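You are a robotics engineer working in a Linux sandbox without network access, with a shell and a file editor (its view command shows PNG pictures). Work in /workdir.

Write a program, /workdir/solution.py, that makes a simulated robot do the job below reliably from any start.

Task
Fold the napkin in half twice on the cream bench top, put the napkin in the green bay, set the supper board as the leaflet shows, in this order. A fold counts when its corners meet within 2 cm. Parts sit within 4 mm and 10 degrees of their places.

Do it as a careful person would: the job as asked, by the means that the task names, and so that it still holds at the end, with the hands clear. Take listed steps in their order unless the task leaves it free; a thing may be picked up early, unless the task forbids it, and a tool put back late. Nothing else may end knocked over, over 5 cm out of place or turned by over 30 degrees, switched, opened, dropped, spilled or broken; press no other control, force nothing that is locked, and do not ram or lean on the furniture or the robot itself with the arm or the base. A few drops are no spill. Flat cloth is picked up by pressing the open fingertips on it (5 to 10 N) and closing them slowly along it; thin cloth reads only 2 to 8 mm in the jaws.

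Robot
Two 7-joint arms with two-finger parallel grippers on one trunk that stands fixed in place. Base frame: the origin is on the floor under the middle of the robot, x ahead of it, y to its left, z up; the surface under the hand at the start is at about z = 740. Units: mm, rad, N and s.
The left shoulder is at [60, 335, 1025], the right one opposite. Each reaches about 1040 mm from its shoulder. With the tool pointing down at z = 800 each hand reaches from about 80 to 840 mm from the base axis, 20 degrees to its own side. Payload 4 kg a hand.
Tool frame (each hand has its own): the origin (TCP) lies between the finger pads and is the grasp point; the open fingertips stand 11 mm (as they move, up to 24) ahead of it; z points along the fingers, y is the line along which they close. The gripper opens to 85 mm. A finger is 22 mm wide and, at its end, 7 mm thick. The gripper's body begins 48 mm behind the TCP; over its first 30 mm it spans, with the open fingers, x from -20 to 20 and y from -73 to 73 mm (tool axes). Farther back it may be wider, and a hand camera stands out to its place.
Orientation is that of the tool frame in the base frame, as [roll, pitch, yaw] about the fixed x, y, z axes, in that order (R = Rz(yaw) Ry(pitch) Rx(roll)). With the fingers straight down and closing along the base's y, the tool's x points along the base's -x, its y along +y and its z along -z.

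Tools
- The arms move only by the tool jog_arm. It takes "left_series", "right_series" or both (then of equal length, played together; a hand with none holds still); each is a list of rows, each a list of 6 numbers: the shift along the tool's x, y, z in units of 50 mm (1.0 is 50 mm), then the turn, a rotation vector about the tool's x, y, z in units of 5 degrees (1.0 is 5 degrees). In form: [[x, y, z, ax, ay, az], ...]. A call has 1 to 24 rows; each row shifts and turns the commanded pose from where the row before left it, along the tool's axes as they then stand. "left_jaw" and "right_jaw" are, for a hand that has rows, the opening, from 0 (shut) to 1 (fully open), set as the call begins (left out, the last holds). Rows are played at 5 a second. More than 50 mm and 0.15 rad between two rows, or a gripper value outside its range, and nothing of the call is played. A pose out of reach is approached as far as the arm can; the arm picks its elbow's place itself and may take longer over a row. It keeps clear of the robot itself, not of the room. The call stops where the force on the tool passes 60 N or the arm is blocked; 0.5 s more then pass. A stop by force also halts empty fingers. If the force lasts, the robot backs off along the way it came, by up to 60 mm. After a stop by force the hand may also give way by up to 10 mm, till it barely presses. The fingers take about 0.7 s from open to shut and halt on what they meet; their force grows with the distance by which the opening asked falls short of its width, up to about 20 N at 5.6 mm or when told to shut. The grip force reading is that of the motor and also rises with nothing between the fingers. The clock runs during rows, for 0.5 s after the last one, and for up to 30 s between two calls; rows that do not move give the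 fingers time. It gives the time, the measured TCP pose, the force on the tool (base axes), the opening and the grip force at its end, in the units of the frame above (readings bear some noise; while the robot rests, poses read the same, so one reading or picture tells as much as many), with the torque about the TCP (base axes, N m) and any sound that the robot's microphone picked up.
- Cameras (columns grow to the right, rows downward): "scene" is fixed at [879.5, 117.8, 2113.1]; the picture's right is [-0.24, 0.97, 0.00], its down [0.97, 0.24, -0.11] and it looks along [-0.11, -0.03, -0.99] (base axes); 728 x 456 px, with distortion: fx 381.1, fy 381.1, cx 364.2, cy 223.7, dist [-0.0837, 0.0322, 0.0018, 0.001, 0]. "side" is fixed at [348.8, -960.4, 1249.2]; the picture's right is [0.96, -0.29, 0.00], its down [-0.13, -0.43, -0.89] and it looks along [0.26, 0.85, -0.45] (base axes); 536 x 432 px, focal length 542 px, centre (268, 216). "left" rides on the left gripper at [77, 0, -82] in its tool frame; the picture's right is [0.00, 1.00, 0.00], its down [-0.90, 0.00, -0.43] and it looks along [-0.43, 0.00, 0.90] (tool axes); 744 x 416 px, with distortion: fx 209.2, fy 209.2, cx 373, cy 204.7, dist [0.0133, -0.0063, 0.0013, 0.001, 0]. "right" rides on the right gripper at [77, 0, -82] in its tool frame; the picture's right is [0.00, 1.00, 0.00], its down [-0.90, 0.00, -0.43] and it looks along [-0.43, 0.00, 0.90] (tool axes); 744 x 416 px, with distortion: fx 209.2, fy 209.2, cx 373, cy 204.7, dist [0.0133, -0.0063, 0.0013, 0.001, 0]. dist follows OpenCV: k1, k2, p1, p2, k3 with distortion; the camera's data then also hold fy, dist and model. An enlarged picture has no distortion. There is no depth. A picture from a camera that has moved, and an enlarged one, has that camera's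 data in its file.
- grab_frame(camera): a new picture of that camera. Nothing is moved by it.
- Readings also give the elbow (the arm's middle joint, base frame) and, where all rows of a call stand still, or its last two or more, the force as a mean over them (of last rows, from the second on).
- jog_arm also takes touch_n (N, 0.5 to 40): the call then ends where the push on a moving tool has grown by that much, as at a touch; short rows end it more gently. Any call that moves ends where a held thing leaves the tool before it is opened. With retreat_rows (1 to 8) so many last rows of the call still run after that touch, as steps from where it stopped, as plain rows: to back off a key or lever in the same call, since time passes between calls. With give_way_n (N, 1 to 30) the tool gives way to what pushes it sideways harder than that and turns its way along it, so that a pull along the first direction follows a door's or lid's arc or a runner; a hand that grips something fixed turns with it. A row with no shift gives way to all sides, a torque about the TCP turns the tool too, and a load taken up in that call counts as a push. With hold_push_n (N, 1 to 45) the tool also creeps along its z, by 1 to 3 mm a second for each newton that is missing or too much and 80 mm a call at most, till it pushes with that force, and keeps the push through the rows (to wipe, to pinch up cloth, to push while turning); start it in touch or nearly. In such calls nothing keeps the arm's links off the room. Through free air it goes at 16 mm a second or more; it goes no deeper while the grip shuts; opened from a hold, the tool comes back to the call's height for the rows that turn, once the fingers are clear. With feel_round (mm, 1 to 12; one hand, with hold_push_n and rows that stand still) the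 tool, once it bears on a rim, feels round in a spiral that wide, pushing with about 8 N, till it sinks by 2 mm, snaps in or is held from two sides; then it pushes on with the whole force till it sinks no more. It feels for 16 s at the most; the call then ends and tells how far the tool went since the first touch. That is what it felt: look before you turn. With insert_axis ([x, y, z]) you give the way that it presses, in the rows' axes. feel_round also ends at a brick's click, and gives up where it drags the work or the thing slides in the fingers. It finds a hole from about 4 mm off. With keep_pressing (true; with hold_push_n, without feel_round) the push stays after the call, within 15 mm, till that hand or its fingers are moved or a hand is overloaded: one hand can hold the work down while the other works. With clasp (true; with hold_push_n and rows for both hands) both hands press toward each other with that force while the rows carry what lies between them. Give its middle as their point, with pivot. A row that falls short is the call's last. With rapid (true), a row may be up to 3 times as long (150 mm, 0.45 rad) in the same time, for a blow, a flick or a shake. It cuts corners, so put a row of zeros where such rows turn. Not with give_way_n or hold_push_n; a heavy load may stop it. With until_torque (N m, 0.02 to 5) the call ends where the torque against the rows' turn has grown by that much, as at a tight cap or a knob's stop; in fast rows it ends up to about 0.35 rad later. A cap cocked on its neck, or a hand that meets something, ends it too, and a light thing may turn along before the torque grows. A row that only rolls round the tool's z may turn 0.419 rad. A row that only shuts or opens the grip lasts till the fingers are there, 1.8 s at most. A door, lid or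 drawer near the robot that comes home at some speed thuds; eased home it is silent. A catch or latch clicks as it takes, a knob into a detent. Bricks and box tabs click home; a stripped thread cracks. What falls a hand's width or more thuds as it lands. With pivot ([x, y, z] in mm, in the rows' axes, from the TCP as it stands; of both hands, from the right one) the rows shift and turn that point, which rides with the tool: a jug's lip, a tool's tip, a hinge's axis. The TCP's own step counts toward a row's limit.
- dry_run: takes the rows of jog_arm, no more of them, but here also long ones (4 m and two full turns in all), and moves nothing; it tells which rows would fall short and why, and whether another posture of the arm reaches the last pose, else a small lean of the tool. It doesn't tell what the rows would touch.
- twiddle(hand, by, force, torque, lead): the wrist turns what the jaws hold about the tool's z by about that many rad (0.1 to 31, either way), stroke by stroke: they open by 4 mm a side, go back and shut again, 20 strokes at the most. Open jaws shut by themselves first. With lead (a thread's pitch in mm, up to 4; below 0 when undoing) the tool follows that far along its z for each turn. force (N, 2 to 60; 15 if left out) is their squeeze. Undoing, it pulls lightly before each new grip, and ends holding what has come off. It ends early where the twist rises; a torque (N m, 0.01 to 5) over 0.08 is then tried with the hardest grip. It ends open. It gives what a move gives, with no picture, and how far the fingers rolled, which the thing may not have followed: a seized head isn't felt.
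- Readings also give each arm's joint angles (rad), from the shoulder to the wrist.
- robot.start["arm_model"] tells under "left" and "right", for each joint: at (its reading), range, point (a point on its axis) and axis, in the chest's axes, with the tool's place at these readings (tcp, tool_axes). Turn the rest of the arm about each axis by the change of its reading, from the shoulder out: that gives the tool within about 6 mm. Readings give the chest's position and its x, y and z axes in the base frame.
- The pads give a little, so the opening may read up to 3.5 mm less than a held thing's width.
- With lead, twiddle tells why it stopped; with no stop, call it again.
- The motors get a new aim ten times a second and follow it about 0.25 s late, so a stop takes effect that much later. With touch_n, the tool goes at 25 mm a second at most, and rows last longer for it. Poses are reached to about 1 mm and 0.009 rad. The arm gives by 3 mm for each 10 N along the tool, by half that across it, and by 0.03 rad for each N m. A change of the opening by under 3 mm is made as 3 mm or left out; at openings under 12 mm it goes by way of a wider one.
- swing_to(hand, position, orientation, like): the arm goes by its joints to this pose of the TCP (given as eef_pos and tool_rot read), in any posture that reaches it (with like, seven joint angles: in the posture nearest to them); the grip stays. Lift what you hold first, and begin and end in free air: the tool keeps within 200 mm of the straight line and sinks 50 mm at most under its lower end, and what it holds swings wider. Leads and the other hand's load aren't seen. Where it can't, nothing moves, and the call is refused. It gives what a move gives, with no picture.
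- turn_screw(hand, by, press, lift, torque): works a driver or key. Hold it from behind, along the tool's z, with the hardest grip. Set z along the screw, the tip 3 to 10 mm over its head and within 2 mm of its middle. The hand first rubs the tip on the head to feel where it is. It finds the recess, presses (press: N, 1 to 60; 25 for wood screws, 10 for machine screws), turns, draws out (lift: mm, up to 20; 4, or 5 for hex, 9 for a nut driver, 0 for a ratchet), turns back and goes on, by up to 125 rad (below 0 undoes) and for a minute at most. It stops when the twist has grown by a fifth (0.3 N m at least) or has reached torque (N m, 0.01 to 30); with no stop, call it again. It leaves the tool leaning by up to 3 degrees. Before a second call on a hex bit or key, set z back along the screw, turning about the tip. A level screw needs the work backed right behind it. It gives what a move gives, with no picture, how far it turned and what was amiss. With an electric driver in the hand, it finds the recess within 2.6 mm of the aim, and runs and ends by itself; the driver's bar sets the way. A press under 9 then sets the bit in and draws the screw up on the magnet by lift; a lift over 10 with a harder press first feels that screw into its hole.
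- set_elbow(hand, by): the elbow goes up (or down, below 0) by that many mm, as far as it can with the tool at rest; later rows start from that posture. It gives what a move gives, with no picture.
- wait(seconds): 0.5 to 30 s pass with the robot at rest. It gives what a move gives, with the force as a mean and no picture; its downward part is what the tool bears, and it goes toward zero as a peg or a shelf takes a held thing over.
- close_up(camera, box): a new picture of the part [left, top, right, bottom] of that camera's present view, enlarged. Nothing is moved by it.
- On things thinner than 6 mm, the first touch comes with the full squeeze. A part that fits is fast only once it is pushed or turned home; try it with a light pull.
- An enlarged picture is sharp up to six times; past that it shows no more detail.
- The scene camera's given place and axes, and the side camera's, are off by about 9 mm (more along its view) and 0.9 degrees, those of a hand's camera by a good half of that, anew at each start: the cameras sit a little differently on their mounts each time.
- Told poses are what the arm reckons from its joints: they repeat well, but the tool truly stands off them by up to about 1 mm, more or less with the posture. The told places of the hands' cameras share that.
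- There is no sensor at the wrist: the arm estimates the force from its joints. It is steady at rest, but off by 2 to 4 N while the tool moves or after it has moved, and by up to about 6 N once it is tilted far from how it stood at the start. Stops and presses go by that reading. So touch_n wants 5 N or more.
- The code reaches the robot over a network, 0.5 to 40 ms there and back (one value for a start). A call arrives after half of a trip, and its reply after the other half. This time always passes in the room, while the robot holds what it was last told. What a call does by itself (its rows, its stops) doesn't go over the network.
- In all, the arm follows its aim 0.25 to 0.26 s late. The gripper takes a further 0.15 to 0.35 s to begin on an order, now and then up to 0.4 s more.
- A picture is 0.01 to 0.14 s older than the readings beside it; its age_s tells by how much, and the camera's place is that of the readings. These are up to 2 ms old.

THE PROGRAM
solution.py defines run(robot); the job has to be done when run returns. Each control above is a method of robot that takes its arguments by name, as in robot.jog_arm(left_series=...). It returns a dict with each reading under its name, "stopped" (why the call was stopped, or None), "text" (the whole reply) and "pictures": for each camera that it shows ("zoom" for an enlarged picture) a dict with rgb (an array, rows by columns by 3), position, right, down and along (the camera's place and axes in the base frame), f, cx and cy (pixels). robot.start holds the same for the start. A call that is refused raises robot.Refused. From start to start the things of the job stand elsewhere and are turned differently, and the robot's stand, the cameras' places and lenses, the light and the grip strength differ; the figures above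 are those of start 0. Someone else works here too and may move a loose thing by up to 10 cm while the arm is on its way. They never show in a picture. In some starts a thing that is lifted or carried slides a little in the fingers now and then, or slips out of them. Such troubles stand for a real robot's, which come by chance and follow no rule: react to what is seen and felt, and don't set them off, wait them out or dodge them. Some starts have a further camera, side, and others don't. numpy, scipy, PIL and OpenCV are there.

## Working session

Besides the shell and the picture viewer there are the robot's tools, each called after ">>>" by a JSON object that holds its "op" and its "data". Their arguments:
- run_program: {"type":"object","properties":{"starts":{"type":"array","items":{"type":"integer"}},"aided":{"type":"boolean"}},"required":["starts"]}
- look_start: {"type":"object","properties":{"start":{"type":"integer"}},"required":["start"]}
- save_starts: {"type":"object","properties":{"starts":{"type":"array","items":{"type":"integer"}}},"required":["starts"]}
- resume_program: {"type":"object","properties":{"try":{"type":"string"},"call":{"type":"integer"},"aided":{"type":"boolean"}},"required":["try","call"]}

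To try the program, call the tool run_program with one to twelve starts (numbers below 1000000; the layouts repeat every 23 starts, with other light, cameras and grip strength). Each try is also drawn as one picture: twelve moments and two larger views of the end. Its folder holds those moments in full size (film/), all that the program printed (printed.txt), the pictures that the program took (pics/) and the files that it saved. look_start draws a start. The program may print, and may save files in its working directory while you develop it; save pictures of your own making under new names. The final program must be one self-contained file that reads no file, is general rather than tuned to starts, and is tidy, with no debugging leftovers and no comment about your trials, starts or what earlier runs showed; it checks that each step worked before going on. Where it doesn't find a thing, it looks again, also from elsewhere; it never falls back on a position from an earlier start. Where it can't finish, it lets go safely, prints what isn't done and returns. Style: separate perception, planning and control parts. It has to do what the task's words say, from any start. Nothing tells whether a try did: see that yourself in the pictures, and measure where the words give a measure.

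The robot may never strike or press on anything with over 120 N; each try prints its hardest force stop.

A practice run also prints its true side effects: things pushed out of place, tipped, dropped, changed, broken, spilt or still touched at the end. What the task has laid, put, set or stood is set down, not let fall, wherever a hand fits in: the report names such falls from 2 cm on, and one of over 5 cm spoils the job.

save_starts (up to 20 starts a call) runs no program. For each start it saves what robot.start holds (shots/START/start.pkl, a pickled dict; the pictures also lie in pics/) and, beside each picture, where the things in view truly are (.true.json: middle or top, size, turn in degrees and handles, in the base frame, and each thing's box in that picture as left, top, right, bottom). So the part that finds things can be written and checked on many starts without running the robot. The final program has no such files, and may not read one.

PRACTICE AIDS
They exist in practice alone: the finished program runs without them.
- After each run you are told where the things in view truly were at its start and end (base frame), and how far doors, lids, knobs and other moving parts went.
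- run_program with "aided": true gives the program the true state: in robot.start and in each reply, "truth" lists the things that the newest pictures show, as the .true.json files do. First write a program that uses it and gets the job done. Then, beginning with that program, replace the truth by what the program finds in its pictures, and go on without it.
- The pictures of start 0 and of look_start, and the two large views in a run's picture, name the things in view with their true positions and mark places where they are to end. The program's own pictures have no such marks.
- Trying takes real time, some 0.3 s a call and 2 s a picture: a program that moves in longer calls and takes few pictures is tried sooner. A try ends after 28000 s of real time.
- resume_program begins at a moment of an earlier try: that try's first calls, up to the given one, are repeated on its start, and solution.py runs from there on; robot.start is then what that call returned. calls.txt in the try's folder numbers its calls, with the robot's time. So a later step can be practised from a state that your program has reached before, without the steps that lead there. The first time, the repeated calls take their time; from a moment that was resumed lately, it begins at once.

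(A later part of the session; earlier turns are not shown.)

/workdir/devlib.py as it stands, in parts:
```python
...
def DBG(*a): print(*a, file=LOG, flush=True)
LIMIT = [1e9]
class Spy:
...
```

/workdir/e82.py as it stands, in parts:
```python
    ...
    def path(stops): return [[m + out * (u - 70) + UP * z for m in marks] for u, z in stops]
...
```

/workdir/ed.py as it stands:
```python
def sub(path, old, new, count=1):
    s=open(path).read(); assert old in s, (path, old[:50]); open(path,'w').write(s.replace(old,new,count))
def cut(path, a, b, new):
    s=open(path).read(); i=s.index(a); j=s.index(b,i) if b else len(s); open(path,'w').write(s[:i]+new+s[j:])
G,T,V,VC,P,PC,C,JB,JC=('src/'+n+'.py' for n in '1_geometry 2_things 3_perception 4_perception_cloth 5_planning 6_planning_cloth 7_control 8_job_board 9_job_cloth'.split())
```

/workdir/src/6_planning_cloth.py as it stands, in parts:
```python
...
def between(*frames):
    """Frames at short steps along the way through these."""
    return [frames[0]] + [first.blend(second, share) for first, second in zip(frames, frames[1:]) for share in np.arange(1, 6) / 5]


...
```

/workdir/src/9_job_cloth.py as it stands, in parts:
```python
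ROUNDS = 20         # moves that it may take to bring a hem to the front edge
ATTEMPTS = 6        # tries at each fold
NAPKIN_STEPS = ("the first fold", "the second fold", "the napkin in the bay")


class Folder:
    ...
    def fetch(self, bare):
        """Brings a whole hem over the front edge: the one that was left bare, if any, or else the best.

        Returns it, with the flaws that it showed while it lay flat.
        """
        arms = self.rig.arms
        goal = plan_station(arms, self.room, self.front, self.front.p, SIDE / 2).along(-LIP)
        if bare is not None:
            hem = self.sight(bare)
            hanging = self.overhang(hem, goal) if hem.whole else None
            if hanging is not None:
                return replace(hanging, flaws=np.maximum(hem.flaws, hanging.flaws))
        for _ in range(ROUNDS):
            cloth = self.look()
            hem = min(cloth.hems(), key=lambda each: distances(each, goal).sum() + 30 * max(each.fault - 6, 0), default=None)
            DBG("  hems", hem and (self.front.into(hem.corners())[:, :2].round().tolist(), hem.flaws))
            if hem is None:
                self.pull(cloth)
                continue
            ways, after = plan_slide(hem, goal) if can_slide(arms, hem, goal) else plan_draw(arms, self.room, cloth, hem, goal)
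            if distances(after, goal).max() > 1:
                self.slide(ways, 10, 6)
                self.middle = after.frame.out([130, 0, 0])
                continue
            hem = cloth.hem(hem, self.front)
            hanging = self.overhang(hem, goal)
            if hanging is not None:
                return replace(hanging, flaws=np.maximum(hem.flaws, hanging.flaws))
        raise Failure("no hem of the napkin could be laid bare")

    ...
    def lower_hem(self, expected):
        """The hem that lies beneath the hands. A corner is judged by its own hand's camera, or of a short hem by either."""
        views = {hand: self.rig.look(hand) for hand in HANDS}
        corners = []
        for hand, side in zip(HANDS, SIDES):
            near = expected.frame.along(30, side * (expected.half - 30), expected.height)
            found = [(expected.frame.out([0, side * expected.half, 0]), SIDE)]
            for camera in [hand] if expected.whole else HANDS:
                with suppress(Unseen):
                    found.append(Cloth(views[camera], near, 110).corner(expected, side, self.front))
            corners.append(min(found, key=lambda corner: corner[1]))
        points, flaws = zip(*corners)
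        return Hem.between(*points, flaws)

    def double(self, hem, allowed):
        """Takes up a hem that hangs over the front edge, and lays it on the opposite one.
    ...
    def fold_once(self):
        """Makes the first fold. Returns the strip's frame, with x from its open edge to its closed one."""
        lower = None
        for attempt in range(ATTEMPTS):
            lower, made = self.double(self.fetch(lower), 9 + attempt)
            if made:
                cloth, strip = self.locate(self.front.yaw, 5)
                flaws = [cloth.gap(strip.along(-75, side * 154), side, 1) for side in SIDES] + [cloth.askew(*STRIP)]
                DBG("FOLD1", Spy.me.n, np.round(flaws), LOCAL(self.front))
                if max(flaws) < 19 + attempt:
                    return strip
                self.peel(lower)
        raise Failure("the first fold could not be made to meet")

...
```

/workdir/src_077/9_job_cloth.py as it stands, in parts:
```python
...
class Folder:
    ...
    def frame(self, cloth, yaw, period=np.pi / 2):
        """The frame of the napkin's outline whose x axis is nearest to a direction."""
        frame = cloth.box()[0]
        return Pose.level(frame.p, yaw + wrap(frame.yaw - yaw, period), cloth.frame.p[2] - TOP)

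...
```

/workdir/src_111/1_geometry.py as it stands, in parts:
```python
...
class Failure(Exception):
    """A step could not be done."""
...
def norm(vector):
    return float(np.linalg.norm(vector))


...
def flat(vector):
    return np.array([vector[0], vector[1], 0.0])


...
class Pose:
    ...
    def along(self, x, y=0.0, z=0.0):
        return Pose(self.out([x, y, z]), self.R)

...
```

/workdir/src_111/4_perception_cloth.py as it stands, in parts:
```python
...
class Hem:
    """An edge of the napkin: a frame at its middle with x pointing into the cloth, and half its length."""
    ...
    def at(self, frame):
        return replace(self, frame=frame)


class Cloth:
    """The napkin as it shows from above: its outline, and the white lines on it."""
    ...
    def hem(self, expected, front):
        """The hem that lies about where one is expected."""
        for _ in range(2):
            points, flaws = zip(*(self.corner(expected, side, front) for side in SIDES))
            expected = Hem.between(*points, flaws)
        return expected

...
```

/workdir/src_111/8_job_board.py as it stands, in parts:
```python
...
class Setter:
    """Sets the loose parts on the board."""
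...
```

```bash
cd /workdir; cat > st3.py <<'EOF'
import sys,re,glob,json
import numpy as np
def C(l):
    m=re.findall(r'\[\[-?\d+,-?\d+,-?\d+\].*\]\]',l); return np.array(json.loads(m[-1])) if m else None
def mx(c): return int(max(np.linalg.norm(a-b) for a in c for b in c))
for run in sys.argv[1:]:
  for d in sorted(glob.glob(f'runs/{run}_start*'),key=lambda d:int(d.split('start')[1])):
    try: L=open(d+'/log.txt').read().split('\n')
    except OSError: continue
    out=''
    for l in L:
        w=l.split()
        if not w: continue
        c=C(l)
        if w[0]=='hem': fl=l.split(']] [')[1].split(']')[0]
        if w[0]=='lower': lowt=c; lf=l.split(']] [')[1].split(']')[0]
        if w[0]=='FOLD2' and c is not None:
            o=np.argsort(c[:,2]); out+=' hem[%s] low[%s] F2=%d meas%s %s'%(fl,lf,mx(c),l.split('[')[1].split(']')[0].split(),(c[o]-c[o[0]]*[1,1,0])[1:].tolist())
        if w[:2]==['in','bay'] and c is not None: o=np.argsort(c[:,2]); out+=' B=%d'%mx(c)
    if out: print(d[5:].replace('start',''),out.replace(', ',',').replace("'","")[:170])
EOF
python3 st3.py 108 109 110 111
```

```text
108_116  hem[1. 3.] low[6. 3.] F2=12 meas[] [[-3,-10,1],[1,-1,7],[5,-4,8]]
109_119  hem[2. 5.] low[2. 2.] F2=8 meas[] [[4,-4,1],[4,0,2],[0,-6,7]]
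110_73  hem[3. 5.] low[2. 2.] F2=8 meas[] [[-3,8,2],[0,6,2],[-1,2,7]]
111_208  hem[0. 3.] low[2. 2.] F2=8 meas[3.,2.] [[4,-7,1],[3,0,1],[0,-2,5]] B=7
111_210  hem[0. 3.] low[4. 1.] F2=12 meas[1.,2.] [[3,8,1],[0,9,3],[8,9,4]] B=11
111_211  hem[1. 1.] low[2. 1.] F2=8 meas[1.,1.] [[-1,0,2],[-1,-1,3],[-4,-3,8]] B=8
111_212  hem[5. 3.] low[2. 2.] F2=13 meas[3.,1.] [[-3,0,3],[-1,5,4],[-4,12,5]] B=17
111_217  hem[2. 1.] low[6. 2.] F2=5 meas[2.,1.] [[-5,0,2],[-1,4,2],[-4,0,3]] B=10
111_226  hem[3. 1.] low[1. 2.] F2=6 meas[1.,2.] [[2,-4,4],[2,-5,5],[4,-1,6]] B=9
111_231  hem[6. 7.] low[ 4. 11.] F2=14 meas[6.,1.] [[9,1,1],[6,5,1],[3,-9,5]] B=15
111_235  hem[4. 1.] low[2. 3.] F2=9 meas[2.,2.] [[2,4,1],[-1,4,3],[-1,9,4]] B=10
111_249  hem[2. 1.] low[10.  0.] F2=174 meas[34.,24.] [[5,-61,-30],[-3,-33,-3],[85,91,3]] hem[12.  1.] low[15.  4.] F2=64 meas[28.,25.] [[0,3,1],[14,41,1],[-3,64,2]]
111_250  hem[3. 2.] low[1. 2.] F2=6 meas[2.,2.] [[-2,-3,1],[-2,-6,2],[0,-1,3]] B=7
```

```bash
cd /workdir; grep -l PEEL runs/*/log.txt | while read f; do echo -n "$f: "; grep -E "PEEL|FOLD1|FOLD2|in bay|failed" $f | awk '{printf "%s %s %s %s; ", $1,$3,$4,$5}' | cut -c1-260; echo; done
```

```text
runs/086_start7/log.txt: FOLD1 [ 9. 23.; PEEL   ; 

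runs/111_start249/log.txt: FOLD1 [13. 2. 3.]; FOLD2 [34. 24.] [[-7,-39,-30],[-15,-11,-3],[73,113,3],[-12,22,-68]]; PEEL   ; FOLD2 [28. 25.] [[0,-24,1],[0,-21,1],[14,17,1],[-3,40,2]]; PEEL   ; the failed: the dev; 
```

```bash
cd /workdir; cat e105.py mk.sh dev_full.py; cat devlib.py | head -90; cat lg.py
```

```text
def run(robot):
    rig, f = quick(robot)
    f.side = SIDES[HANDS.index(f.hand)]
    E = true_bench().along(-350); C = E.into(true_corners()); near = C[C[:, 0] < 20]
    y = near[:, 1].mean() - f.side * 75
    f.front = station = E.along(0, y)
    lower = Hem(station.along(-DOUBLE_LIP), 75)
    for attempt in range(3):
        hem, goal = f.sight(lower), station.along(min(2 * attempt, 4) - DOUBLE_LIP)
        hem = f.overhang(hem, goal)
        if hem is None: break
        lower, made = f.double(hem, 13 + attempt)
        if made: break
    rig.look("scene")
    DBG('FOLD2', made, GAPS(true_corners()), LOCAL(f.front))
    print('\n'.join(l[:150] for l in open('log.txt').read().split('\n') if l.split() and l.split()[0] in ('hem', 'over', 'face', 'FOLD2', 'lower', 'not', 'STOP', 'refused', 'short')), *[l[-100:] for l in open('log.txt') if 'shut' in l])
cat src/[1-9]*.py devlib.py "$@" > solution.py; python3 -m py_compile solution.py
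plain_run = run
def run(robot):
    LIMIT[0] = 1500
    plain_run(Spy(robot)); DBG('END', Spy.me.n, Spy.me.time)
import pickle
LOG = open('log.txt', 'w')
def DBG(*a): print(*a, file=LOG, flush=True)
LIMIT = [1e9]
class Spy:
    def __init__(s, robot):
        s.r = robot; s.start = dict(robot.start); s.Refused = robot.Refused; s.n = 0; Spy.me = s; s.truth = {}
        s.take(s.start)
        if 'scene' not in s.start['pictures'] or s.start.get('time', 0) > 0:
            s.start['pictures'] = {c: s.grab_frame(camera=c)['pictures'][c] for c in ('scene', 'left', 'right', 'side')}
    def take(s, out):
        s.time = out.get('time', getattr(s, 'time', 0))
        if out.get('truth'):
            s.last = out['truth']
            for t in out['truth']: s.truth[t['name']] = t
    def __getattr__(s, name):
        def call(**k):
            try: out = getattr(s.r, name)(**k)
            except s.Refused as e: DBG('   refused', name, k.get('hand', ''), str(e)[:150]); raise
            s.n += 1; s.take(out)
            if out.get('stopped') and 'as much as was asked' not in out['stopped']: DBG('   STOP', s.n, out['stopped'][11:95])
            if name != 'dry_run':
                odd = {k: v for k, v in out.items() if isinstance(v, str) and k not in ('text', 'stopped') and v and not k.startswith('stopped in')}
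                if odd: DBG('   NOTE', s.n, str(odd)[:260])
            if s.time > LIMIT[0]: LIMIT[0] = 1e9; raise Failure('the dev time limit')
            return out
        return call
def TRUE(kind, pose, tool):
    mid = pose.out([0, 0, kind.height / 2 if kind is not CARROT else 9.3]) if kind is not CANDLE else pose.out([0, 0, 26])
    c = [np.array(t['centre'], float) for t in getattr(Spy.me, 'last', []) if t['name'] == kind.name]
    return ('true', tool.R.T @ (min(c, key=lambda p: norm(p - mid)) - mid)) if c else ''
def true_bench():
    t = Spy.me.truth['cream bench top']; return Pose.level(t['top'], np.radians(t['yaw'] + 90))
def true_corners(): return np.array(Spy.me.truth['napkin']['own_corners'], float) if 'napkin' in Spy.me.truth else np.zeros((4, 3))
SNAP = [0]
def snap(view, centre, yaw, tag='', half=260):
    pts = grid(Pose.level(centre, yaw), half, half, 1.0)[::-1, ::-1]
    im = np.nan_to_num(np.dstack([view.sample(view.rgb[..., k], pts) for k in (2, 1, 0)])).astype(np.uint8).copy()
    if 'napkin' in Spy.me.truth:
        for i, c in enumerate(Pose.level(centre, yaw).into(true_corners())):
            cv2.putText(im, str(i), (int(half - c[1]) + 4 * i - 6, int(half - c[0]) - 4), 0, .45, (255, 0, 0), 1); cv2.circle(im, (int(half - c[1]), int(half - c[0])), 2, (0, 255, 0), -1)
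    cv2.putText(im, tag, (4, 18), 0, .6, (0, 0, 0), 2); cv2.imwrite('o%02d.png' % SNAP[0], im); SNAP[0] += 1
np.set_printoptions(precision=1, suppress=True, legacy='1.25')
def SNAPC(view, c, bench, half=330):
    fr = Pose.level(bench.out([-70, 330, 0]), bench.yaw, 2) if bench.into(c.middle)[1] > 60 else Pose.level(c.middle, bench.yaw, 2)
    pts = grid(fr, half, half, 1.5)[::-1, ::-1]
    im = np.nan_to_num(np.dstack([view.sample(view.rgb[..., k], pts) for k in (2, 1, 0)])).astype(np.uint8).copy()
    f = lambda P: tuple(int(x) for x in ((half - fr.into(P)[:2]) / 1.5)[::-1])
    tips = c.tips(); s = ''
    for t in tips:
        cv2.line(im, f(t.p), f(t.p + 20 * toward(t.outward)), (0, 255, 255), 2); cv2.putText(im, '%d' % (100 * t.lattice), f(t.p + 30 * toward(t.outward)), 0, .6, (0, 0, 0), 2)
    if 'napkin' in Spy.me.truth:
        C = true_corners()
        for i, q in enumerate(C): cv2.circle(im, f(q), 3, (0, 255, 0), -1); cv2.putText(im, str(i), f(q), 0, .6, (255, 0, 0), 2)
        s = ' '.join('%d,%d,%d' % tuple(q) for q in bench.into(C)) + ' ' + ' '.join(f'{i}{j}:{norm(C[i] - C[j]):.0f}' for i in range(4) for j in range(i) if norm(C[i] - C[j]) < 80)
    cv2.imwrite('o%02d.png' % SNAP[0], im); SNAP[0] += 1
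    fr, hf = c.box()
    return 'o%02d t%d n%d %.2f %s box %.0f %.0f | %s' % (SNAP[0] - 1, Spy.me.time, Spy.me.n, c.share, '' if c.whole else 'CUT', *(2 * hf), s)
def GAPS(C): return ' '.join(f'{i}{j}:{norm(C[i] - C[j]):.0f}' for i in range(4) for j in range(i) if norm(C[i] - C[j]) < 80)
def PEEK(rig, hand, bench):
    if 'napkin' not in Spy.me.truth: return ''
    v = rig.look(hand); cv2.imwrite('s%02d.png' % NS[0], v.rgb[::2, ::2, ::-1].astype(np.uint8)); NS[0] += 1
    C = true_corners(); return 's%02d z ' % (NS[0] - 1) + ' '.join('%d' % (q[2] - TOP) for q in C) + ' ' + GAPS(C)
NS = [0]
def SIDEV(rig, point, half=130, tag='', cam='side'):
    if cam not in rig.lenses: cam = 'scene'
    v = rig.look(cam, point + np.array([(sx * half, sy * half, sz * half * 0.6) for sx in (-1, 1) for sy in (-1, 1) for sz in (-1, 1)]) * 0.62)
    if 'napkin' not in Spy.me.truth: return ''
    im = v.rgb[..., ::-1].astype(np.uint8).copy(); C = true_corners()
    for i, q in enumerate(v.project(C)): cv2.putText(im, str(i), tuple(int(x) for x in q), 0, .5, (255, 0, 0), 2)
    cv2.putText(im, tag, (60, 18), 0, .6, (0, 0, 0), 2); cv2.imwrite('s%02d.png' % NS[0], im); NS[0] += 1
    return 's%02d %s z ' % (NS[0] - 1, tag) + ' '.join('%d' % (q[2] - TOP) for q in C) + ' ' + GAPS(C)
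class FakePlace:
    def __init__(s, rig):
        s.rig = rig; rig.look('scene'); s.bench = true_bench()
        s.board = Pose.level(s.bench.out([-110, -170, 0]), s.bench.yaw - np.pi / 2)
def quick(robot):
    rig = Rig(Spy(robot)); key = round(float(rig.lenses['left'].f), 1), round(float(rig.lenses['scene'].f), 1)
    if key in CAL:
        place = FakePlace(rig)
        for c in rig.mounts: rig.mounts[c], rig.tints[c] = (np.array(x) for x in CAL[key][c])
    else:
        place = Workplace(rig); DBG('CAL[%r] = %r' % (key, {c: (rig.mounts[c].round(4).tolist(), rig.tints[c].round(3).tolist()) for c in rig.mounts}))
    f = Folder.__new__(Folder); f.place, f.rig = place, rig; f.middle = above(true_corners().mean(0))
    if norm(true_corners() - true_corners().mean(0)) < 400: f.middle = above(Spy.me.truth['napkin']['centre'])
    f.hands = sorted(HANDS, key=lambda hand: -norm(f.middle - rig.arms[hand].shoulder))
    f.arms = [rig.arms[h] for h in f.hands]; f.hand, f.arm = f.hands[1], f.arms[1]; f.last = None; f.pair = [rig.arms[h] for h in HANDS]
    f.room = Room(Surroundings(place.bench, place.board, []))
    return rig, f
CAL = {}
import sys,re,glob,json
import numpy as np
# lg.py run [starts] : compact history of the face-grasp job
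def C(l):
    m=re.findall(r'\[\[-?\d+,-?\d+,-?\d+\].*\]\]',l); return np.array(json.loads(m[-1])) if m else None
def mx(c): return int(max(np.linalg.norm(a-b) for a in c for b in c))
def near(c): return '/'.join('%d,%d'%(q[0],q[2]) for q in c if q[0]<5)
def nums(s): return ','.join(str(int(float(x))) for x in s.split())
for d in sorted(glob.glob(f'runs/{sys.argv[1]}_start*'),key=lambda d:int(d.split('start')[1])):
    s=d.split('start')[1]
    if len(sys.argv)>2 and s not in sys.argv[2:]: continue
    out=[]
    for l in open(d+'/log.txt').read().split('\n'):
        w=l.split()
        if not w: continue
        c=C(l)
        if w[0]=='pull': out.append('pull')
        elif w[0]=='pinch' and w[2]=='0.0,': out.append('MISS')
        elif w[0]=='slide': out.append('sl%d'%l.count(':'))
        elif w[0]=='hem': out.append('h['+nums(re.findall(r'\]\] \[([^\]]*)\]',l)[0])+']'+('<'+near(c)+'>' if c is not None else ''))
        elif w[0]=='shut': out.append('W'+'/'.join(re.findall(r'\((\d+\.\d), array',l))+('<'+near(c)+'>' if c is not None else ''))
        elif w[0]=='lower': out.append('L['+nums(re.findall(r'\]\] \[([^\]]*)\]',l)[0])+']')
        elif w[0]=='FOLD1':
            g=''
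            if c is not None: D=np.linalg.norm(c[:,None]-c,axis=2); g='=%d/%d'%min(((D[0,1],D[2,3]),(D[0,3],D[1,2])),key=sum)
            out.append('\n    F1@%s[%s]%s'%(w[1],nums(l.split('[')[1].split(']')[0]),g))
        elif w[0]=='FOLD2': out.append('\n    F2@%s[%s]%s'%(w[1],nums(l.split('[')[1].split(']')[0]),'=%d'%mx(c) if c is not None else ''))
        elif w[0] in('TAKEN','PEEL','TURNED','DONE'): out.append(w[0][:2]+'@'+w[1])
        elif w[0]=='diamond': out.append('dia(%s)'%','.join(w[2:5])+('<'+near(c)+'>' if c is not None else ''))
        elif w[:2]==['over','bay']: out.append('ob'+w[3])
        elif w[0]=='delivery': out.append('del:'+w[1][0]+w[2])
        elif w[:2]==['in','bay']: out.append('BAY'+l.split(w[2],1)[1].split('[[')[0].replace('  ',' ')+('=%d'%mx(c) if c is not None else ''))
        elif w[0]=='at' and max(int(x) for x in re.findall(r'\((\d+), \d+\.\d\)',l))>8: out.append('!at'+l.strip()[2:60])
        elif w[0]=='not' or 'STOP' in l or w[0]=='short' or l.startswith('the ') or l.startswith('no '): out.append('!'+l.strip()[:44])
    print(s,' '.join(out))
```

```bash
cd /workdir; cat > /tmp/e.py <<'EOF'
import sys; sys.path.insert(0,'/workdir')
from ed import *
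sub(JC,'''                return replace(hanging, flaws=np.maximum(hem.flaws, hanging.flaws))
        raise Failure("no hem''','''                return replace(hanging, flaws=np.maximum(hem.flaws, hanging.flaws).clip(BUNCHED * (cloth.share < 0.68)))
        raise Failure("no hem''')
sub(JC,'''        Returns it, with the flaws that it showed while it lay flat.
''','''        Returns it, with the flaws that it showed while it lay flat. One of a bunched napkin is bowed, and counts as flawed.
''')
sub(JC,"ATTEMPTS = 6        # tries at each fold\n","ATTEMPTS = 6        # tries at each fold\nBUNCHED = 10.5      # the flaw of a bunched napkin's hem\n")
sub(JC,'''        return Hem.between(*points, flaws)

    def double''','''        hem = Hem.between(*points, flaws)
        return hem.at(hem.frame.along(-PALE * hem.whole))

    def double''')
sub(JC,"NAPKIN_STEPS =","PALE = 3.5          # how much of a single hem is too pale to show at a slant\nNAPKIN_STEPS =")
sub(JC,"if max(flaws) < 19 + attempt:","if max(flaws) < 11 + 2 * attempt:")
EOF
python3 /tmp/e.py
cat > e112.py <<'EOF'
plain_run = run
plain_gap = Cloth.gap
COUNT = [0]
def gap(self, frame, side, folds):
    value = plain_gap(self, frame, side, folds); COUNT[0] += 1
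    return value + 100 * (COUNT[0] == 1)
Cloth.gap = gap
Setter.set_board = lambda self: None
def run(robot):
    LIMIT[0] = 1300
    plain_run(Spy(robot)); DBG('END', Spy.me.n, Spy.me.time)
EOF
sh mk.sh e112.py
```

```text
(no output)
```

>>> {"op": "run_program", "data": {"starts": [227,220,249,212,51,208,250,207], "aided": true}}

```text
start 227: the program ran to its end; ended at 615 s after 328 calls; force stops 0; side effects: none; picture: runs/112_start227/film.png
truly, at the start (base frame, mm): napkin middle [271.0, 755.0, 755.0], its own corners [[268.0, 787.0, 741.0], [343.0, 790.0, 741.0], [352.0, 726.0, 741.0], [134.0, 715.0, 741.0]], 34% lying open; cream bench top top [538.0, 650.0, 740.0], turned -45.0 degrees; green bay top [509.0, 523.0, 752.0], turned -45.0 degrees; milk bottle middle [853.0, 280.0, 786.0], turned -74.0 degrees; candle holder middle [394.0, 418.0, 757.0], turned -51.0 degrees; clementine middle [457.0, 303.0, 760.0], turned -57.0 degrees; mince pie middle [801.0, 138.0, 751.0], turned -145.0 degrees; mince pie middle [539.0, 239.0, 751.0], turned -28.0 degrees; candle middle [716.0, 117.0, 766.0], turned 134.0 degrees; candle ring middle [382.0, 347.0, 744.0], turned -43.0 degrees; carrot middle [766.0, 202.0, 749.0], turned 48.0 degrees; supper board middle [580.0, 452.0, 753.0], turned -45.0 degrees; leaflet middle [850.0, 572.0, 873.0], turned -46.0 degrees
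truly, at the end (base frame, mm): napkin middle [499.0, 526.0, 755.0], its own corners [[393.0, 523.0, 757.0], [393.0, 518.0, 755.0], [393.0, 525.0, 755.0], [394.0, 523.0, 754.0]], 26% lying open; cream bench top top [538.0, 650.0, 740.0], turned -45.0 degrees; green bay top [509.0, 523.0, 752.0], turned -45.0 degrees; milk bottle middle [853.0, 280.0, 786.0], turned -74.0 degrees; candle holder middle [394.0, 418.0, 757.0], turned -51.0 degrees; clementine middle [457.0, 303.0, 760.0], turned -57.0 degrees; mince pie middle [801.0, 138.0, 751.0], turned -145.0 degrees; mince pie middle [539.0, 239.0, 751.0], turned -28.0 degrees; candle middle [716.0, 117.0, 766.0], turned 134.0 degrees; candle ring middle [382.0, 347.0, 744.0], turned -43.0 degrees; carrot middle [766.0, 202.0, 749.0], turned 48.0 degrees

start 220: the program ran to its end; ended at 726 s after 339 calls; force stops 0; side effects: none; picture: runs/112_start220/film.png
truly, at the start (base frame, mm): napkin middle [662.0, 179.0, 755.0], its own corners [[688.0, 211.0, 741.0], [744.0, 184.0, 755.0], [686.0, 71.0, 741.0], [555.0, 270.0, 741.0]], 36% lying open; cream bench top top [840.0, -20.0, 740.0], turned -90.0 degrees; green bay top [730.0, -90.0, 752.0], turned -90.0 degrees; milk bottle middle [762.0, -494.0, 786.0], turned 173.0 degrees; candle holder middle [526.0, -106.0, 757.0], turned 55.0 degrees; clementine middle [568.0, -190.0, 760.0], turned 46.0 degrees; mince pie middle [555.0, -358.0, 751.0], turned 1.0 degrees; mince pie middle [650.0, -544.0, 751.0], turned 27.0 degrees; candle middle [574.0, -266.0, 766.0], turned 143.0 degrees; candle ring middle [516.0, 31.0, 744.0], turned 169.0 degrees; carrot middle [649.0, -446.0, 749.0], turned -3.0 degrees; candle rest middle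 [555.0, -440.0, 748.0], turned -90.0 degrees; supper board middle [730.0, -190.0, 753.0], turned -90.0 degrees
truly, at the end (base frame, mm): napkin middle [723.0, -81.0, 754.0], its own corners [[645.0, -4.0, 753.0], [653.0, -6.0, 755.0], [648.0, -8.0, 755.0], [645.0, -5.0, 754.0]], 26% lying open; cream bench top top [840.0, -20.0, 740.0], turned -90.0 degrees; green bay top [730.0, -90.0, 752.0], turned -90.0 degrees; milk bottle middle [762.0, -494.0, 786.0], turned 173.0 degrees; candle holder middle [526.0, -106.0, 757.0], turned 55.0 degrees; clementine middle [568.0, -190.0, 760.0], turned 46.0 degrees; mince pie middle [555.0, -358.0, 751.0], turned 1.0 degrees; mince pie middle [650.0, -544.0, 751.0], turned 27.0 degrees; candle middle [574.0, -266.0, 766.0], turned 143.0 degrees; candle ring middle [516.0, 31.0, 744.0], turned 169.0 degrees; carrot middle [649.0, -446.0, 749.0], turned -3.0 degrees; candle rest middle [555.0, -440.0, 748.0], turned -90.0 degrees

start 249: the program ran to its end; ended at 574 s after 302 calls; force stops 0; side effects: none; picture: runs/112_start249/film.png
truly, at the start (base frame, mm): napkin middle [673.0, -253.0, 755.0], its own corners [[712.0, -270.0, 741.0], [672.0, -336.0, 744.0], [583.0, -326.0, 741.0], [705.0, -116.0, 743.0]], 33% lying open; cream bench top top [615.0, -573.0, 740.0], turned -135.0 degrees; green bay top [488.0, -544.0, 752.0], turned -135.0 degrees; milk bottle middle [234.0, -914.0, 786.0], turned 90.0 degrees; candle holder middle [387.0, -405.0, 757.0], turned -137.0 degrees; clementine middle [301.0, -497.0, 760.0], turned -101.0 degrees; mince pie middle [96.0, -780.0, 751.0], turned -143.0 degrees; mince pie middle [205.0, -598.0, 751.0], turned -124.0 degrees; candle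 middle [335.0, -950.0, 766.0], turned -99.0 degrees; candle ring middle [519.0, -333.0, 744.0], turned 3.0 degrees; carrot middle [244.0, -809.0, 749.0], turned -32.0 degrees; candle rest middle [117.0, -668.0, 748.0], turned -135.0 degrees; supper board middle [417.0, -615.0, 753.0], turned -135.0 degrees; leaflet middle [608.0, -819.0, 873.0], turned -129.0 degrees
truly, at the end (base frame, mm): napkin middle [486.0, -535.0, 755.0], its own corners [[494.0, -427.0, 754.0], [493.0, -426.0, 755.0], [485.0, -430.0, 755.0], [483.0, -430.0, 756.0]], 26% lying open; cream bench top top [615.0, -573.0, 740.0], turned -135.0 degrees; green bay top [488.0, -544.0, 752.0], turned -135.0 degrees; milk bottle middle [234.0, -914.0, 786.0], turned 90.0 degrees; candle holder middle [387.0, -405.0, 757.0], turned -137.0 degrees; clementine middle [301.0, -497.0, 760.0], turned -101.0 degrees; mince pie middle [96.0, -780.0, 751.0], turned -143.0 degrees; mince pie middle [205.0, -598.0, 751.0], turned -124.0 degrees; candle middle [335.0, -950.0, 766.0], turned -99.0 degrees; candle ring middle [519.0, -333.0, 744.0], turned 3.0 degrees; carrot middle [244.0, -809.0, 749.0], turned -32.0 degrees; supper board middle [417.0, -615.0, 753.0], turned -135.0 degrees; candle rest middle [117.0, -668.0, 748.0], turned -135.0 degrees

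start 212: the program ran to its end; ended at 650 s after 351 calls; force stops 0; side effects: none; picture: runs/112_start212/film.png
truly, at the start (base frame, mm): napkin middle [753.0, -354.0, 755.0], its own corners [[804.0, -353.0, 741.0], [780.0, -435.0, 741.0], [687.0, -448.0, 741.0], [738.0, -213.0, 742.0]], 36% lying open; cream bench top top [651.0, -608.0, 740.0], turned -135.0 degrees; green bay top [523.0, -580.0, 752.0], turned -135.0 degrees; milk bottle middle [167.0, -833.0, 786.0], turned 16.0 degrees; candle holder middle [401.0, -449.0, 757.0], turned -133.0 degrees; clementine middle [351.0, -497.0, 760.0], turned -149.0 degrees; mince pie middle [269.0, -593.0, 751.0], turned -19.0 degrees; mince pie middle [109.0, -776.0, 751.0], turned 119.0 degrees; candle middle [243.0, -671.0, 766.0], turned 54.0 degrees; candle ring middle [484.0, -370.0, 744.0], turned 135.0 degrees; carrot middle [304.0, -891.0, 749.0], turned -49.0 degrees; candle rest middle [152.0, -704.0, 748.0], turned -135.0 degrees; supper board middle [453.0, -651.0, 753.0], turned -135.0 degrees; leaflet middle [584.0, -907.0, 873.0], turned -142.0 degrees
truly, at the end (base frame, mm): napkin middle [523.0, -571.0, 754.0], its own corners [[525.0, -462.0, 753.0], [524.0, -460.0, 755.0], [526.0, -464.0, 755.0], [525.0, -468.0, 756.0]], 27% lying open; cream bench top top [651.0, -608.0, 740.0], turned -135.0 degrees; green bay top [523.0, -580.0, 752.0], turned -135.0 degrees; milk bottle middle [167.0, -833.0, 786.0], turned 16.0 degrees; candle holder middle [401.0, -449.0, 757.0], turned -133.0 degrees; clementine middle [351.0, -497.0, 760.0], turned -149.0 degrees; mince pie middle [269.0, -593.0, 751.0], turned -19.0 degrees; mince pie middle [109.0, -776.0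, 751.0], turned 119.0 degrees; candle middle [243.0, -671.0, 766.0], turned 54.0 degrees; candle ring middle [484.0, -370.0, 744.0], turned 135.0 degrees; carrot middle [304.0, -891.0, 749.0], turned -49.0 degrees; supper board middle [453.0, -651.0, 753.0], turned -135.0 degrees; candle rest middle [152.0, -704.0, 748.0], turned -135.0 degrees

start 51: the program ran to its end; ended at 624 s after 311 calls; force stops 0; side effects: none; picture: runs/112_start51/film.png
truly, at the start (base frame, mm): napkin middle [753.0, -354.0, 755.0], its own corners [[804.0, -353.0, 741.0], [780.0, -435.0, 741.0], [687.0, -448.0, 741.0], [738.0, -213.0, 742.0]], 36% lying open; cream bench top top [651.0, -608.0, 740.0], turned -135.0 degrees; green bay top [523.0, -580.0, 752.0], turned -135.0 degrees; milk bottle middle [167.0, -833.0, 786.0], turned 16.0 degrees; candle holder middle [401.0, -449.0, 757.0], turned -133.0 degrees; clementine middle [351.0, -497.0, 760.0], turned -149.0 degrees; mince pie middle [269.0, -593.0, 751.0], turned -19.0 degrees; mince pie middle [109.0, -776.0, 751.0], turned 119.0 degrees; candle middle [243.0, -671.0, 766.0], turned 54.0 degrees; candle ring middle [484.0, -370.0, 744.0], turned 135.0 degrees; carrot middle [304.0, -891.0, 749.0], turned -49.0 degrees; candle rest middle [152.0, -704.0, 748.0], turned -135.0 degrees; supper board middle [453.0, -651.0, 753.0], turned -135.0 degrees
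truly, at the end (base frame, mm): napkin middle [525.0, -569.0, 755.0], its own corners [[521.0, -463.0, 755.0], [527.0, -464.0, 753.0], [525.0, -464.0, 754.0], [524.0, -459.0, 755.0]], 27% lying open; cream bench top top [651.0, -608.0, 740.0], turned -135.0 degrees; green bay top [523.0, -580.0, 752.0], turned -135.0 degrees; milk bottle middle [167.0, -833.0, 786.0], turned 16.0 degrees; candle holder middle [401.0, -449.0, 757.0], turned -133.0 degrees; clementine middle [351.0, -497.0, 760.0], turned -149.0 degrees; mince pie middle [269.0, -593.0, 751.0], turned -19.0 degrees; mince pie middle [109.0, -776.0, 751.0], turned 119.0 degrees; candle middle [243.0, -671.0, 766.0], turned 54.0 degrees; candle ring middle [484.0, -370.0, 744.0], turned 135.0 degrees; carrot middle [304.0, -891.0, 749.0], turned -49.0 degrees; supper board middle [453.0, -651.0, 753.0], turned -135.0 degrees; candle rest middle [152.0, -704.0, 748.0], turned -135.0 degrees

start 208: the program ran to its end; ended at 356 s after 186 calls; force stops 0; side effects: none; picture: runs/112_start208/film.png
truly, at the start (base frame, mm): napkin middle [280.0, 704.0, 754.0], its own corners [[283.0, 758.0, 741.0], [367.0, 730.0, 750.0], [384.0, 621.0, 742.0], [143.0, 700.0, 741.0]], 36% lying open; cream bench top top [573.0, 615.0, 740.0], turned -45.0 degrees; green bay top [545.0, 488.0, 752.0], turned -45.0 degrees; milk bottle middle [797.0, 117.0, 786.0], turned 117.0 degrees; candle holder middle [438.0, 373.0, 757.0], turned 46.0 degrees; clementine middle [485.0, 300.0, 760.0], turned -23.0 degrees; mince pie middle [543.0, 239.0, 751.0], turned -53.0 degrees; mince pie middle [587.0, 159.0, 751.0], turned 54.0 degrees; candle middle [658.0, 185.0, 766.0], turned 51.0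 degrees; candle ring middle [358.0, 395.0, 744.0], turned 169.0 degrees; carrot middle [764.0, 202.0, 749.0], turned 40.0 degrees; supper board middle [615.0, 417.0, 753.0], turned -45.0 degrees; leaflet middle [821.0, 586.0, 873.0], turned -53.0 degrees; candle rest middle [668.0, 117.0, 748.0], turned -45.0 degrees
truly, at the end (base frame, mm): napkin middle [312.0, 695.0, 751.0], its own corners [[261.0, 664.0, 741.0], [275.0, 643.0, 741.0], [285.0, 648.0, 742.0], [253.0, 673.0, 745.0]], 23% lying open; cream bench top top [573.0, 615.0, 740.0], turned -45.0 degrees; green bay top [545.0, 488.0, 752.0], turned -45.0 degrees; milk bottle middle [797.0, 117.0, 786.0], turned 117.0 degrees; candle holder middle [438.0, 373.0, 757.0], turned 46.0 degrees; clementine middle [485.0, 300.0, 760.0], turned -23.0 degrees; mince pie middle [543.0, 239.0, 751.0], turned -53.0 degrees; mince pie middle [587.0, 159.0, 751.0], turned 54.0 degrees; candle middle [658.0, 185.0, 766.0], turned 51.0 degrees; candle ring middle [358.0, 395.0, 744.0], turned 169.0 degrees; carrot middle [764.0, 202.0, 749.0], turned 40.0 degrees
Stopped, as the napkin is out of reach. Not done: the first fold, the second fold, the napkin in the bay, the clementine, the mince pie, the mince pie, the carrot, the candle holder, the candle, the candle ring, the milk bottle.

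start 250: the program ran to its end; ended at 635 s after 340 calls; force stops 0; side effects: none; picture: runs/112_start250/film.png
truly, at the start (base frame, mm): napkin middle [271.0, 755.0, 755.0], its own corners [[268.0, 787.0, 741.0], [343.0, 790.0, 741.0], [352.0, 726.0, 741.0], [134.0, 715.0, 741.0]], 34% lying open; cream bench top top [538.0, 650.0, 740.0], turned -45.0 degrees; green bay top [509.0, 523.0, 752.0], turned -45.0 degrees; milk bottle middle [853.0, 280.0, 786.0], turned -74.0 degrees; candle holder middle [394.0, 418.0, 757.0], turned -51.0 degrees; clementine middle [457.0, 303.0, 760.0], turned -57.0 degrees; mince pie middle [801.0, 138.0, 751.0], turned -145.0 degrees; mince pie middle [539.0, 239.0, 751.0], turned -28.0 degrees; candle middle [716.0, 117.0, 766.0], turned 134.0 degrees; candle ring middle [382.0, 347.0, 744.0], turned -43.0 degrees; carrot middle [766.0, 202.0, 749.0], turned 48.0 degrees; supper board middle [580.0, 452.0, 753.0], turned -45.0 degrees; leaflet middle [850.0, 572.0, 873.0], turned -46.0 degrees; candle rest middle [633.0, 152.0, 748.0], turned -45.0 degrees
truly, at the end (base frame, mm): napkin middle [500.0, 528.0, 755.0], its own corners [[393.0, 524.0, 758.0], [390.0, 523.0, 754.0], [396.0, 525.0, 753.0], [396.0, 523.0, 753.0]], 27% lying open; cream bench top top [538.0, 650.0, 740.0], turned -45.0 degrees; green bay top [509.0, 523.0, 752.0], turned -45.0 degrees; milk bottle middle [853.0, 280.0, 786.0], turned -74.0 degrees; candle holder middle [394.0, 418.0, 757.0], turned -51.0 degrees; clementine middle [457.0, 303.0, 760.0], turned -57.0 degrees; mince pie middle [801.0, 138.0, 751.0], turned -145.0 degrees; mince pie middle [539.0, 239.0, 751.0], turned -28.0 degrees; candle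 middle [716.0, 117.0, 766.0], turned 134.0 degrees; candle ring middle [382.0, 347.0, 744.0], turned -43.0 degrees; carrot middle [766.0, 202.0, 749.0], turned 48.0 degrees

start 207: the program ran to its end; ended at 595 s after 296 calls; force stops 0; side effects: none; picture: runs/112_start207/film.png
truly, at the start (base frame, mm): napkin middle [689.0, 391.0, 754.0], its own corners [[719.0, 417.0, 740.0], [767.0, 352.0, 741.0], [667.0, 270.0, 744.0], [620.0, 516.0, 741.0]], 35% lying open; cream bench top top [840.0, 130.0, 740.0], turned -90.0 degrees; green bay top [730.0, 60.0, 752.0], turned -90.0 degrees; milk bottle middle [681.0, -400.0, 786.0], turned -165.0 degrees; candle holder middle [556.0, 103.0, 757.0], turned 154.0 degrees; clementine middle [570.0, 15.0, 760.0], turned -110.0 degrees; mince pie middle [563.0, -109.0, 751.0], turned -1.0 degrees; mince pie middle [565.0, -211.0, 751.0], turned -168.0 degrees; candle middle [641.0, -319.0, 766.0], turned 61.0 degrees; candle ring middle [579.0, 197.0, 744.0], turned -71.0 degrees; carrot middle [768.0, -303.0, 749.0], turned 20.0 degrees; candle rest middle [555.0, -290.0, 748.0], turned -90.0 degrees; supper board middle [730.0, -40.0, 753.0], turned -90.0 degrees
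truly, at the end (base frame, mm): napkin middle [723.0, 70.0, 754.0], its own corners [[649.0, 145.0, 757.0], [643.0, 145.0, 758.0], [644.0, 141.0, 754.0], [644.0, 142.0, 753.0]], 26% lying open; cream bench top top [840.0, 130.0, 740.0], turned -90.0 degrees; green bay top [730.0, 60.0, 752.0], turned -90.0 degrees; milk bottle middle [681.0, -400.0, 786.0], turned -165.0 degrees; candle holder middle [556.0, 103.0, 757.0], turned 154.0 degrees; clementine middle [570.0, 15.0, 760.0], turned -110.0 degrees; mince pie middle [563.0, -109.0, 751.0], turned -1.0 degrees; mince pie middle [565.0, -211.0, 751.0], turned -168.0 degrees; candle middle [641.0, -319.0, 766.0], turned 61.0 degrees; candle ring middle [579.0, 197.0, 744.0], turned -71.0 degrees; carrot middle [768.0, -303.0, 749.0], turned 20.0 degrees
```

```bash
cd /workdir; python3 lg.py 112 | sed 's/<[^>]*>//g' | cut -c1-330; tail -22 runs/112_start208/log.txt | cut -c1-220
```

```text
51 pull !STOP 51 row 14 (right hand): the held thing  pull sl1 sl2 sl2 h[2,2] W1.5/1.5 TA@129 L[1,3] 
    F1@151[101,2,2]=4/1 PE@151 h[1,2] sl2 h[0,2] W1.5/1.5 TA@191 L[1,2] 
    F1@213[1,1,2]=2/2 sl1 TU@221 h[2,1] sl1 h[2,1] W1.9/1.9 TA@248 L[3,3] 
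    F2@270[4,2]=8 del:[0.1, sl1 dia(2,0,0) W3.3 ob4 BAY [-4.1 -3.3] 0 -13 2 =6 DO@310
207 pull pull sl1 sl2 h[2,0] W1.5/1.5 TA@112 L[2,3] 
    F1@134[102,1,2]=1/3 PE@134 h[2,1] sl2 h[3,1] W1.5/1.5 TA@176 L[1,2] 
    F1@197[2,0,2]=4/2 sl1 TU@205 h[1,2] sl1 h[1,3] W2.0/2.0 TA@232 L[3,3] 
    F2@254[4,2]=8 del:[0.16, sl1 dia(0,-1,0) W2.8 ob4 BAY [-8.5 -2.6] 2 -6 3 =7 DO@295
208 pull !STOP 50 row 19 (left hand): the held thing l pull sl1 sl1 sl1 sl1 sl2 h[1,1] W1.9/1.5 TA@143 L[1,5] 
    F1@164[107,5,5]=12/4 PE@164 h[22,20] sl2 !short right [ -2.6 -13.7  81.5] [1.22, 1.9,  !the job failed: the napkin is out of reach
212 pull MISS sl1 sl1 sl1 sl2 h[1,0] W1.6/1.6 TA@121 L[1,2] 
    F1@143[102,2,2]=7/5 PE@143 h[3,2] sl2 h[1,1] W1.6/1.6 TA@183 L[1,2] 
    F1@205[1,0,2]=3/2 sl1 TU@213 h[3,0] sl1 h[3,1] sl1 h[3,1] sl1 h[3,2] sl1 h[4,4] W2.0/2.0 TA@270 L[5,20] L[5,14] L[5,7] 
    F2@310[6,4]=5 del:[0.08, sl1 dia(3,-1,1) W3.2 ob6 BAY [-3.9 -5. ] -1 -11 5 =7 DO@350
220 pull pull sl1 sl1 sl1 sl2 sl2 h[1,2] W2.0/1.5 TA@153 L[2,3] 
    F1@174[102,2,2]=2/1 PE@174 h[2,3] sl2 h[1,1] W1.5/1.5 TA@215 L[1,2] 
    F1@237[1,1,2]=2/3 sl1 TU@245 h[0,1] sl1 h[0,2] W2.5/2.0 TA@272 L[3,4] 
    F2@295[2,1]=5 del:[0.09, sl1 dia(1,2,0) W3.2 ob3 BAY [-4.4 -5.7] 0 -14 2 =8 DO@337
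227 pull MISS sl1 sl1 sl1 sl2 h[1,1] W1.7/1.7 TA@123 !at (-30, 325, 1.2) [(228, 1.7), (241, 1.7)] L[5,23] L[3,2] !at (-50, 130, 0.7) [(49, 15.5), (59, 15.5)] 
    F1@156[102,0,2]=3/4 PE@156 h[3,1] sl2 h[2,1] W1.7/1.7 TA@198 !at (-30, 325, 1.2) [(229, 1.7), (243, 1.7)] L[27,16] L[3,3] 
    F1@229[3,3,3]=9/4 sl1 TU@237 h[0,0] sl1 h[0,0] W2.1/2.1 TA@264 L[1,2] 
    F2@286[2,2]=9 del:[0.88, sl1 dia(1,0,0) W3.1 ob7 BAY [-5. -0.2] 2 -13 1 =7 DO@327
249 pull MISS sl1 sl1 sl2 h[2,0] W1.7/1.7 TA@119 L[4,2] 
    F1@140[102,1,2]=5/3 PE@140 h[4,1] sl2 h[1,1] W1.7/1.7 TA@180 L[2,1] 
    F1@201[2,1,2]=2/4 sl1 TU@209 h[2,1] sl1 h[2,2] W2.0/2.0 TA@236 L[2,1] 
    F2@261[2,2]=11 del:[0.12, sl1 dia(1,0,0) W3.3 ob5 BAY [-4.1 -4.8] -2 -9 2 =11 DO@301
250 pull !STOP 51 row 2 (left hand): the held thing le MISS sl1 sl1 sl1 sl2 h[1,1] W1.7/1.7 TA@125 L[4,2] 
    F1@146[103,2,3]=2/2 PE@146 h[4,1] sl2 h[3,1] W1.7/1.7 TA@189 !at (-30, 325, 1.2) [(228, 1.7), (248, 1.7)] L[12,9] L[2,2] 
    F1@221[3,2,3]=5/5 sl1 TU@229 h[2,1] sl1 h[0,2] sl1 h[0,2] sl1 h[0,2] W2.0/2.0 TA@276 L[3,2] 
    F2@298[2,1]=8 del:[0.88, sl1 dia(1,-1,0) W3.2 ob10 BAY [-6.1 -0.6] 2 -12 1 =6 DO@339
   at (-30, 325, 1.2) [(2, 1.5), (2, 1.5)]
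   hang s01  z 26 17 331 336  [[-38,139,26],[-18,-148,17],[-41,-169,331],[-43,141,336]]
   at (116.0, 75, 0.7) [(1, 1.5), (0, 1.5)]
   lower [[33.0, 143.0], [30.0, -150.0]] [1. 5.] s02  z 1 1 80 83  [[31,145,1],[28,-152,1],[100,-170,80],[100,140,83]]
   at (6, 18, 0.7) [(1, 1.5), (0, 1.5)]
   down [[29,146,1],[28,-153,1],[39,-151,24],[45,148,25]]
   at (-50, 130, 0.7) [(2, 15.6), (1, 15.6)]
o09 t308 n164 0.47  box 151 303 | -311,393,1 -315,94,1 -310,94,2 -301,397,6 21:4 30:12
FOLD1 164 [107.   5.   5.] [[27,146,1],[28,-153,1],[32,-153,2],[38,150,6]]
PEEL 164
   press -0.9 [(array([ 0.4,  0.7, -4.4]), [1.2, 1.8, 4.0], 0)]
  pinch [('left', 3.0, 20.6)]
  station 157.0 -19.0 [1.1, 1.0, 1.1, 2.0, 3.3, 5.1, 6.3, 8.2, 9.8, 12.0, 14.9, 17.8]
o10 t332 n179 0.22  box 100 250 | -177,251,1 -183,226,1 -172,223,2 -177,263,5 10:25 20:29 21:11 30:13 31:37 32:41
  hem [[182.0, 105.0], [176.0, -134.0]] [22. 20.] [[163,6,1],[158,-19,1],[169,-22,2],[164,18,5]]
  slide {'left': [[229, 79], [60, 80]], 'right': [[225, -110], [59, -116]]}
   NOTE 181 {'right hand out of reach, approached as far as the arm can': 'row 6 (row 6: joint 4, 5, 7 at its end (1 is at the shoulder); short by 13.0 mm and 0.035 rad)'}
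  short right [ -2.6 -13.7  81.5] [1.22, 1.9, -0.03, 0.09, -3.05, 0.82, 3.06]
   refused swing_to right it found no way there; nothing moved
   NOTE 182 {'right hand out of reach, approached as far as the arm can': 'row 1 (row 1: joint 4, 5, 7 at its end (1 is at the shoulder); short by 42.0 mm and 0.017 rad)'}
the job failed: the napkin is out of reach
END 185 355.8
```

```bash
cd /workdir; grep -A3 PEEL runs/112_*/log.txt | grep pinch | cut -c1-90; grep -n -B6 -A8 "(228, 1.7)" runs/112_start227/log.txt | cut -c1-260 | head -60; grep -c "at (-30, 325, 1.2) \[([0-9][0-9]" runs/111_*/log.txt runs/093_*/log.txt runs/092_*/log.txt | grep -v ":0"
```

```text
runs/112_start207/log.txt-  pinch [('left', 1.5, 39.0)]
runs/112_start208/log.txt-  pinch [('left', 3.0, 20.6)]
runs/112_start212/log.txt-  pinch [('right', 2.0, 8.2)]
runs/112_start220/log.txt-  pinch [('left', 2.0, 4.9)]
runs/112_start227/log.txt-  pinch [('left', 2.1, 26.4)]
runs/112_start249/log.txt-  pinch [('right', 2.0, 8.5)]
runs/112_start250/log.txt-  pinch [('left', 1.7, 31.1)]
runs/112_start51/log.txt-  pinch [('right', 1.9, 22.9)]
33-  hem [[-29.0, 105.0], [-25.0, -202.0]] [1. 1.] [[158,-109,1],[-18,-208,-11],[-12,107,-23],[283,112,1]]
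34-   over right 0.7 0.7 [0.74, 1.08, -1.03, 1.28, 0.98, 0.37, 0.77]
35-   over left -0.2 0.25 [-2.53, 0.55, 0.05, 2.28, -1.01, 1.26, -1.97]
36-   shut [(1.7, array([ 0. ,  0.4, -0.3]), [-0.1, 0.0, 0.0]), (1.7, array([ 0.4, -0.1, -0.3]), [2.7, 1.0, -4.9])] s00  z 1 5 5 1  [[158,-109,1],[-20,-206,5],[-30,104,5],[282,112,1]]
37-TAKEN 123
38-   NOTE 124 {'right hand out of reach, approached as far as the arm can': "row 6 (row 6: the arm would meet the robot's body; short by 17.0 mm and 0.017 rad)"}
39:   at (-30, 325, 1.2) [(228, 1.7), (241, 1.7)]
40-   hang s01  z 1 97 116 1  [[148,-113,1],[-20,-205,97],[-26,104,116],[238,119,1]]
41-   at (116.0, 75, 0.7) [(1, 1.7), (1, 1.7)]
42-   lower [[79.0, 117.0], [66.0, -159.0]] [ 5. 23.] s02  z 1 78 87 1  [[92,-135,1],[102,-206,78],[97,103,87],[114,108,1]]
43-   at (-30, 325, 1.2) [(1, 1.7), (1, 1.7)]
44-   hang s03  z 16 330 341 27  [[-57,-180,16],[-41,-205,330],[-41,104,341],[-16,114,27]]
45-   at (116.0, 75, 0.7) [(1, 1.7), (1, 1.7)]
46-   lower [[38.0, 125.0], [16.0, -183.0]] [3. 2.] s04  z 2 78 85 1  [[15,-187,2],[102,-204,78],[97,103,85],[36,126,1]]
47-   at (6, 18, 0.7) [(1, 1.7), (0, 1.7)]
runs/111_start250/log.txt:1
runs/092_start66/log.txt:1
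```

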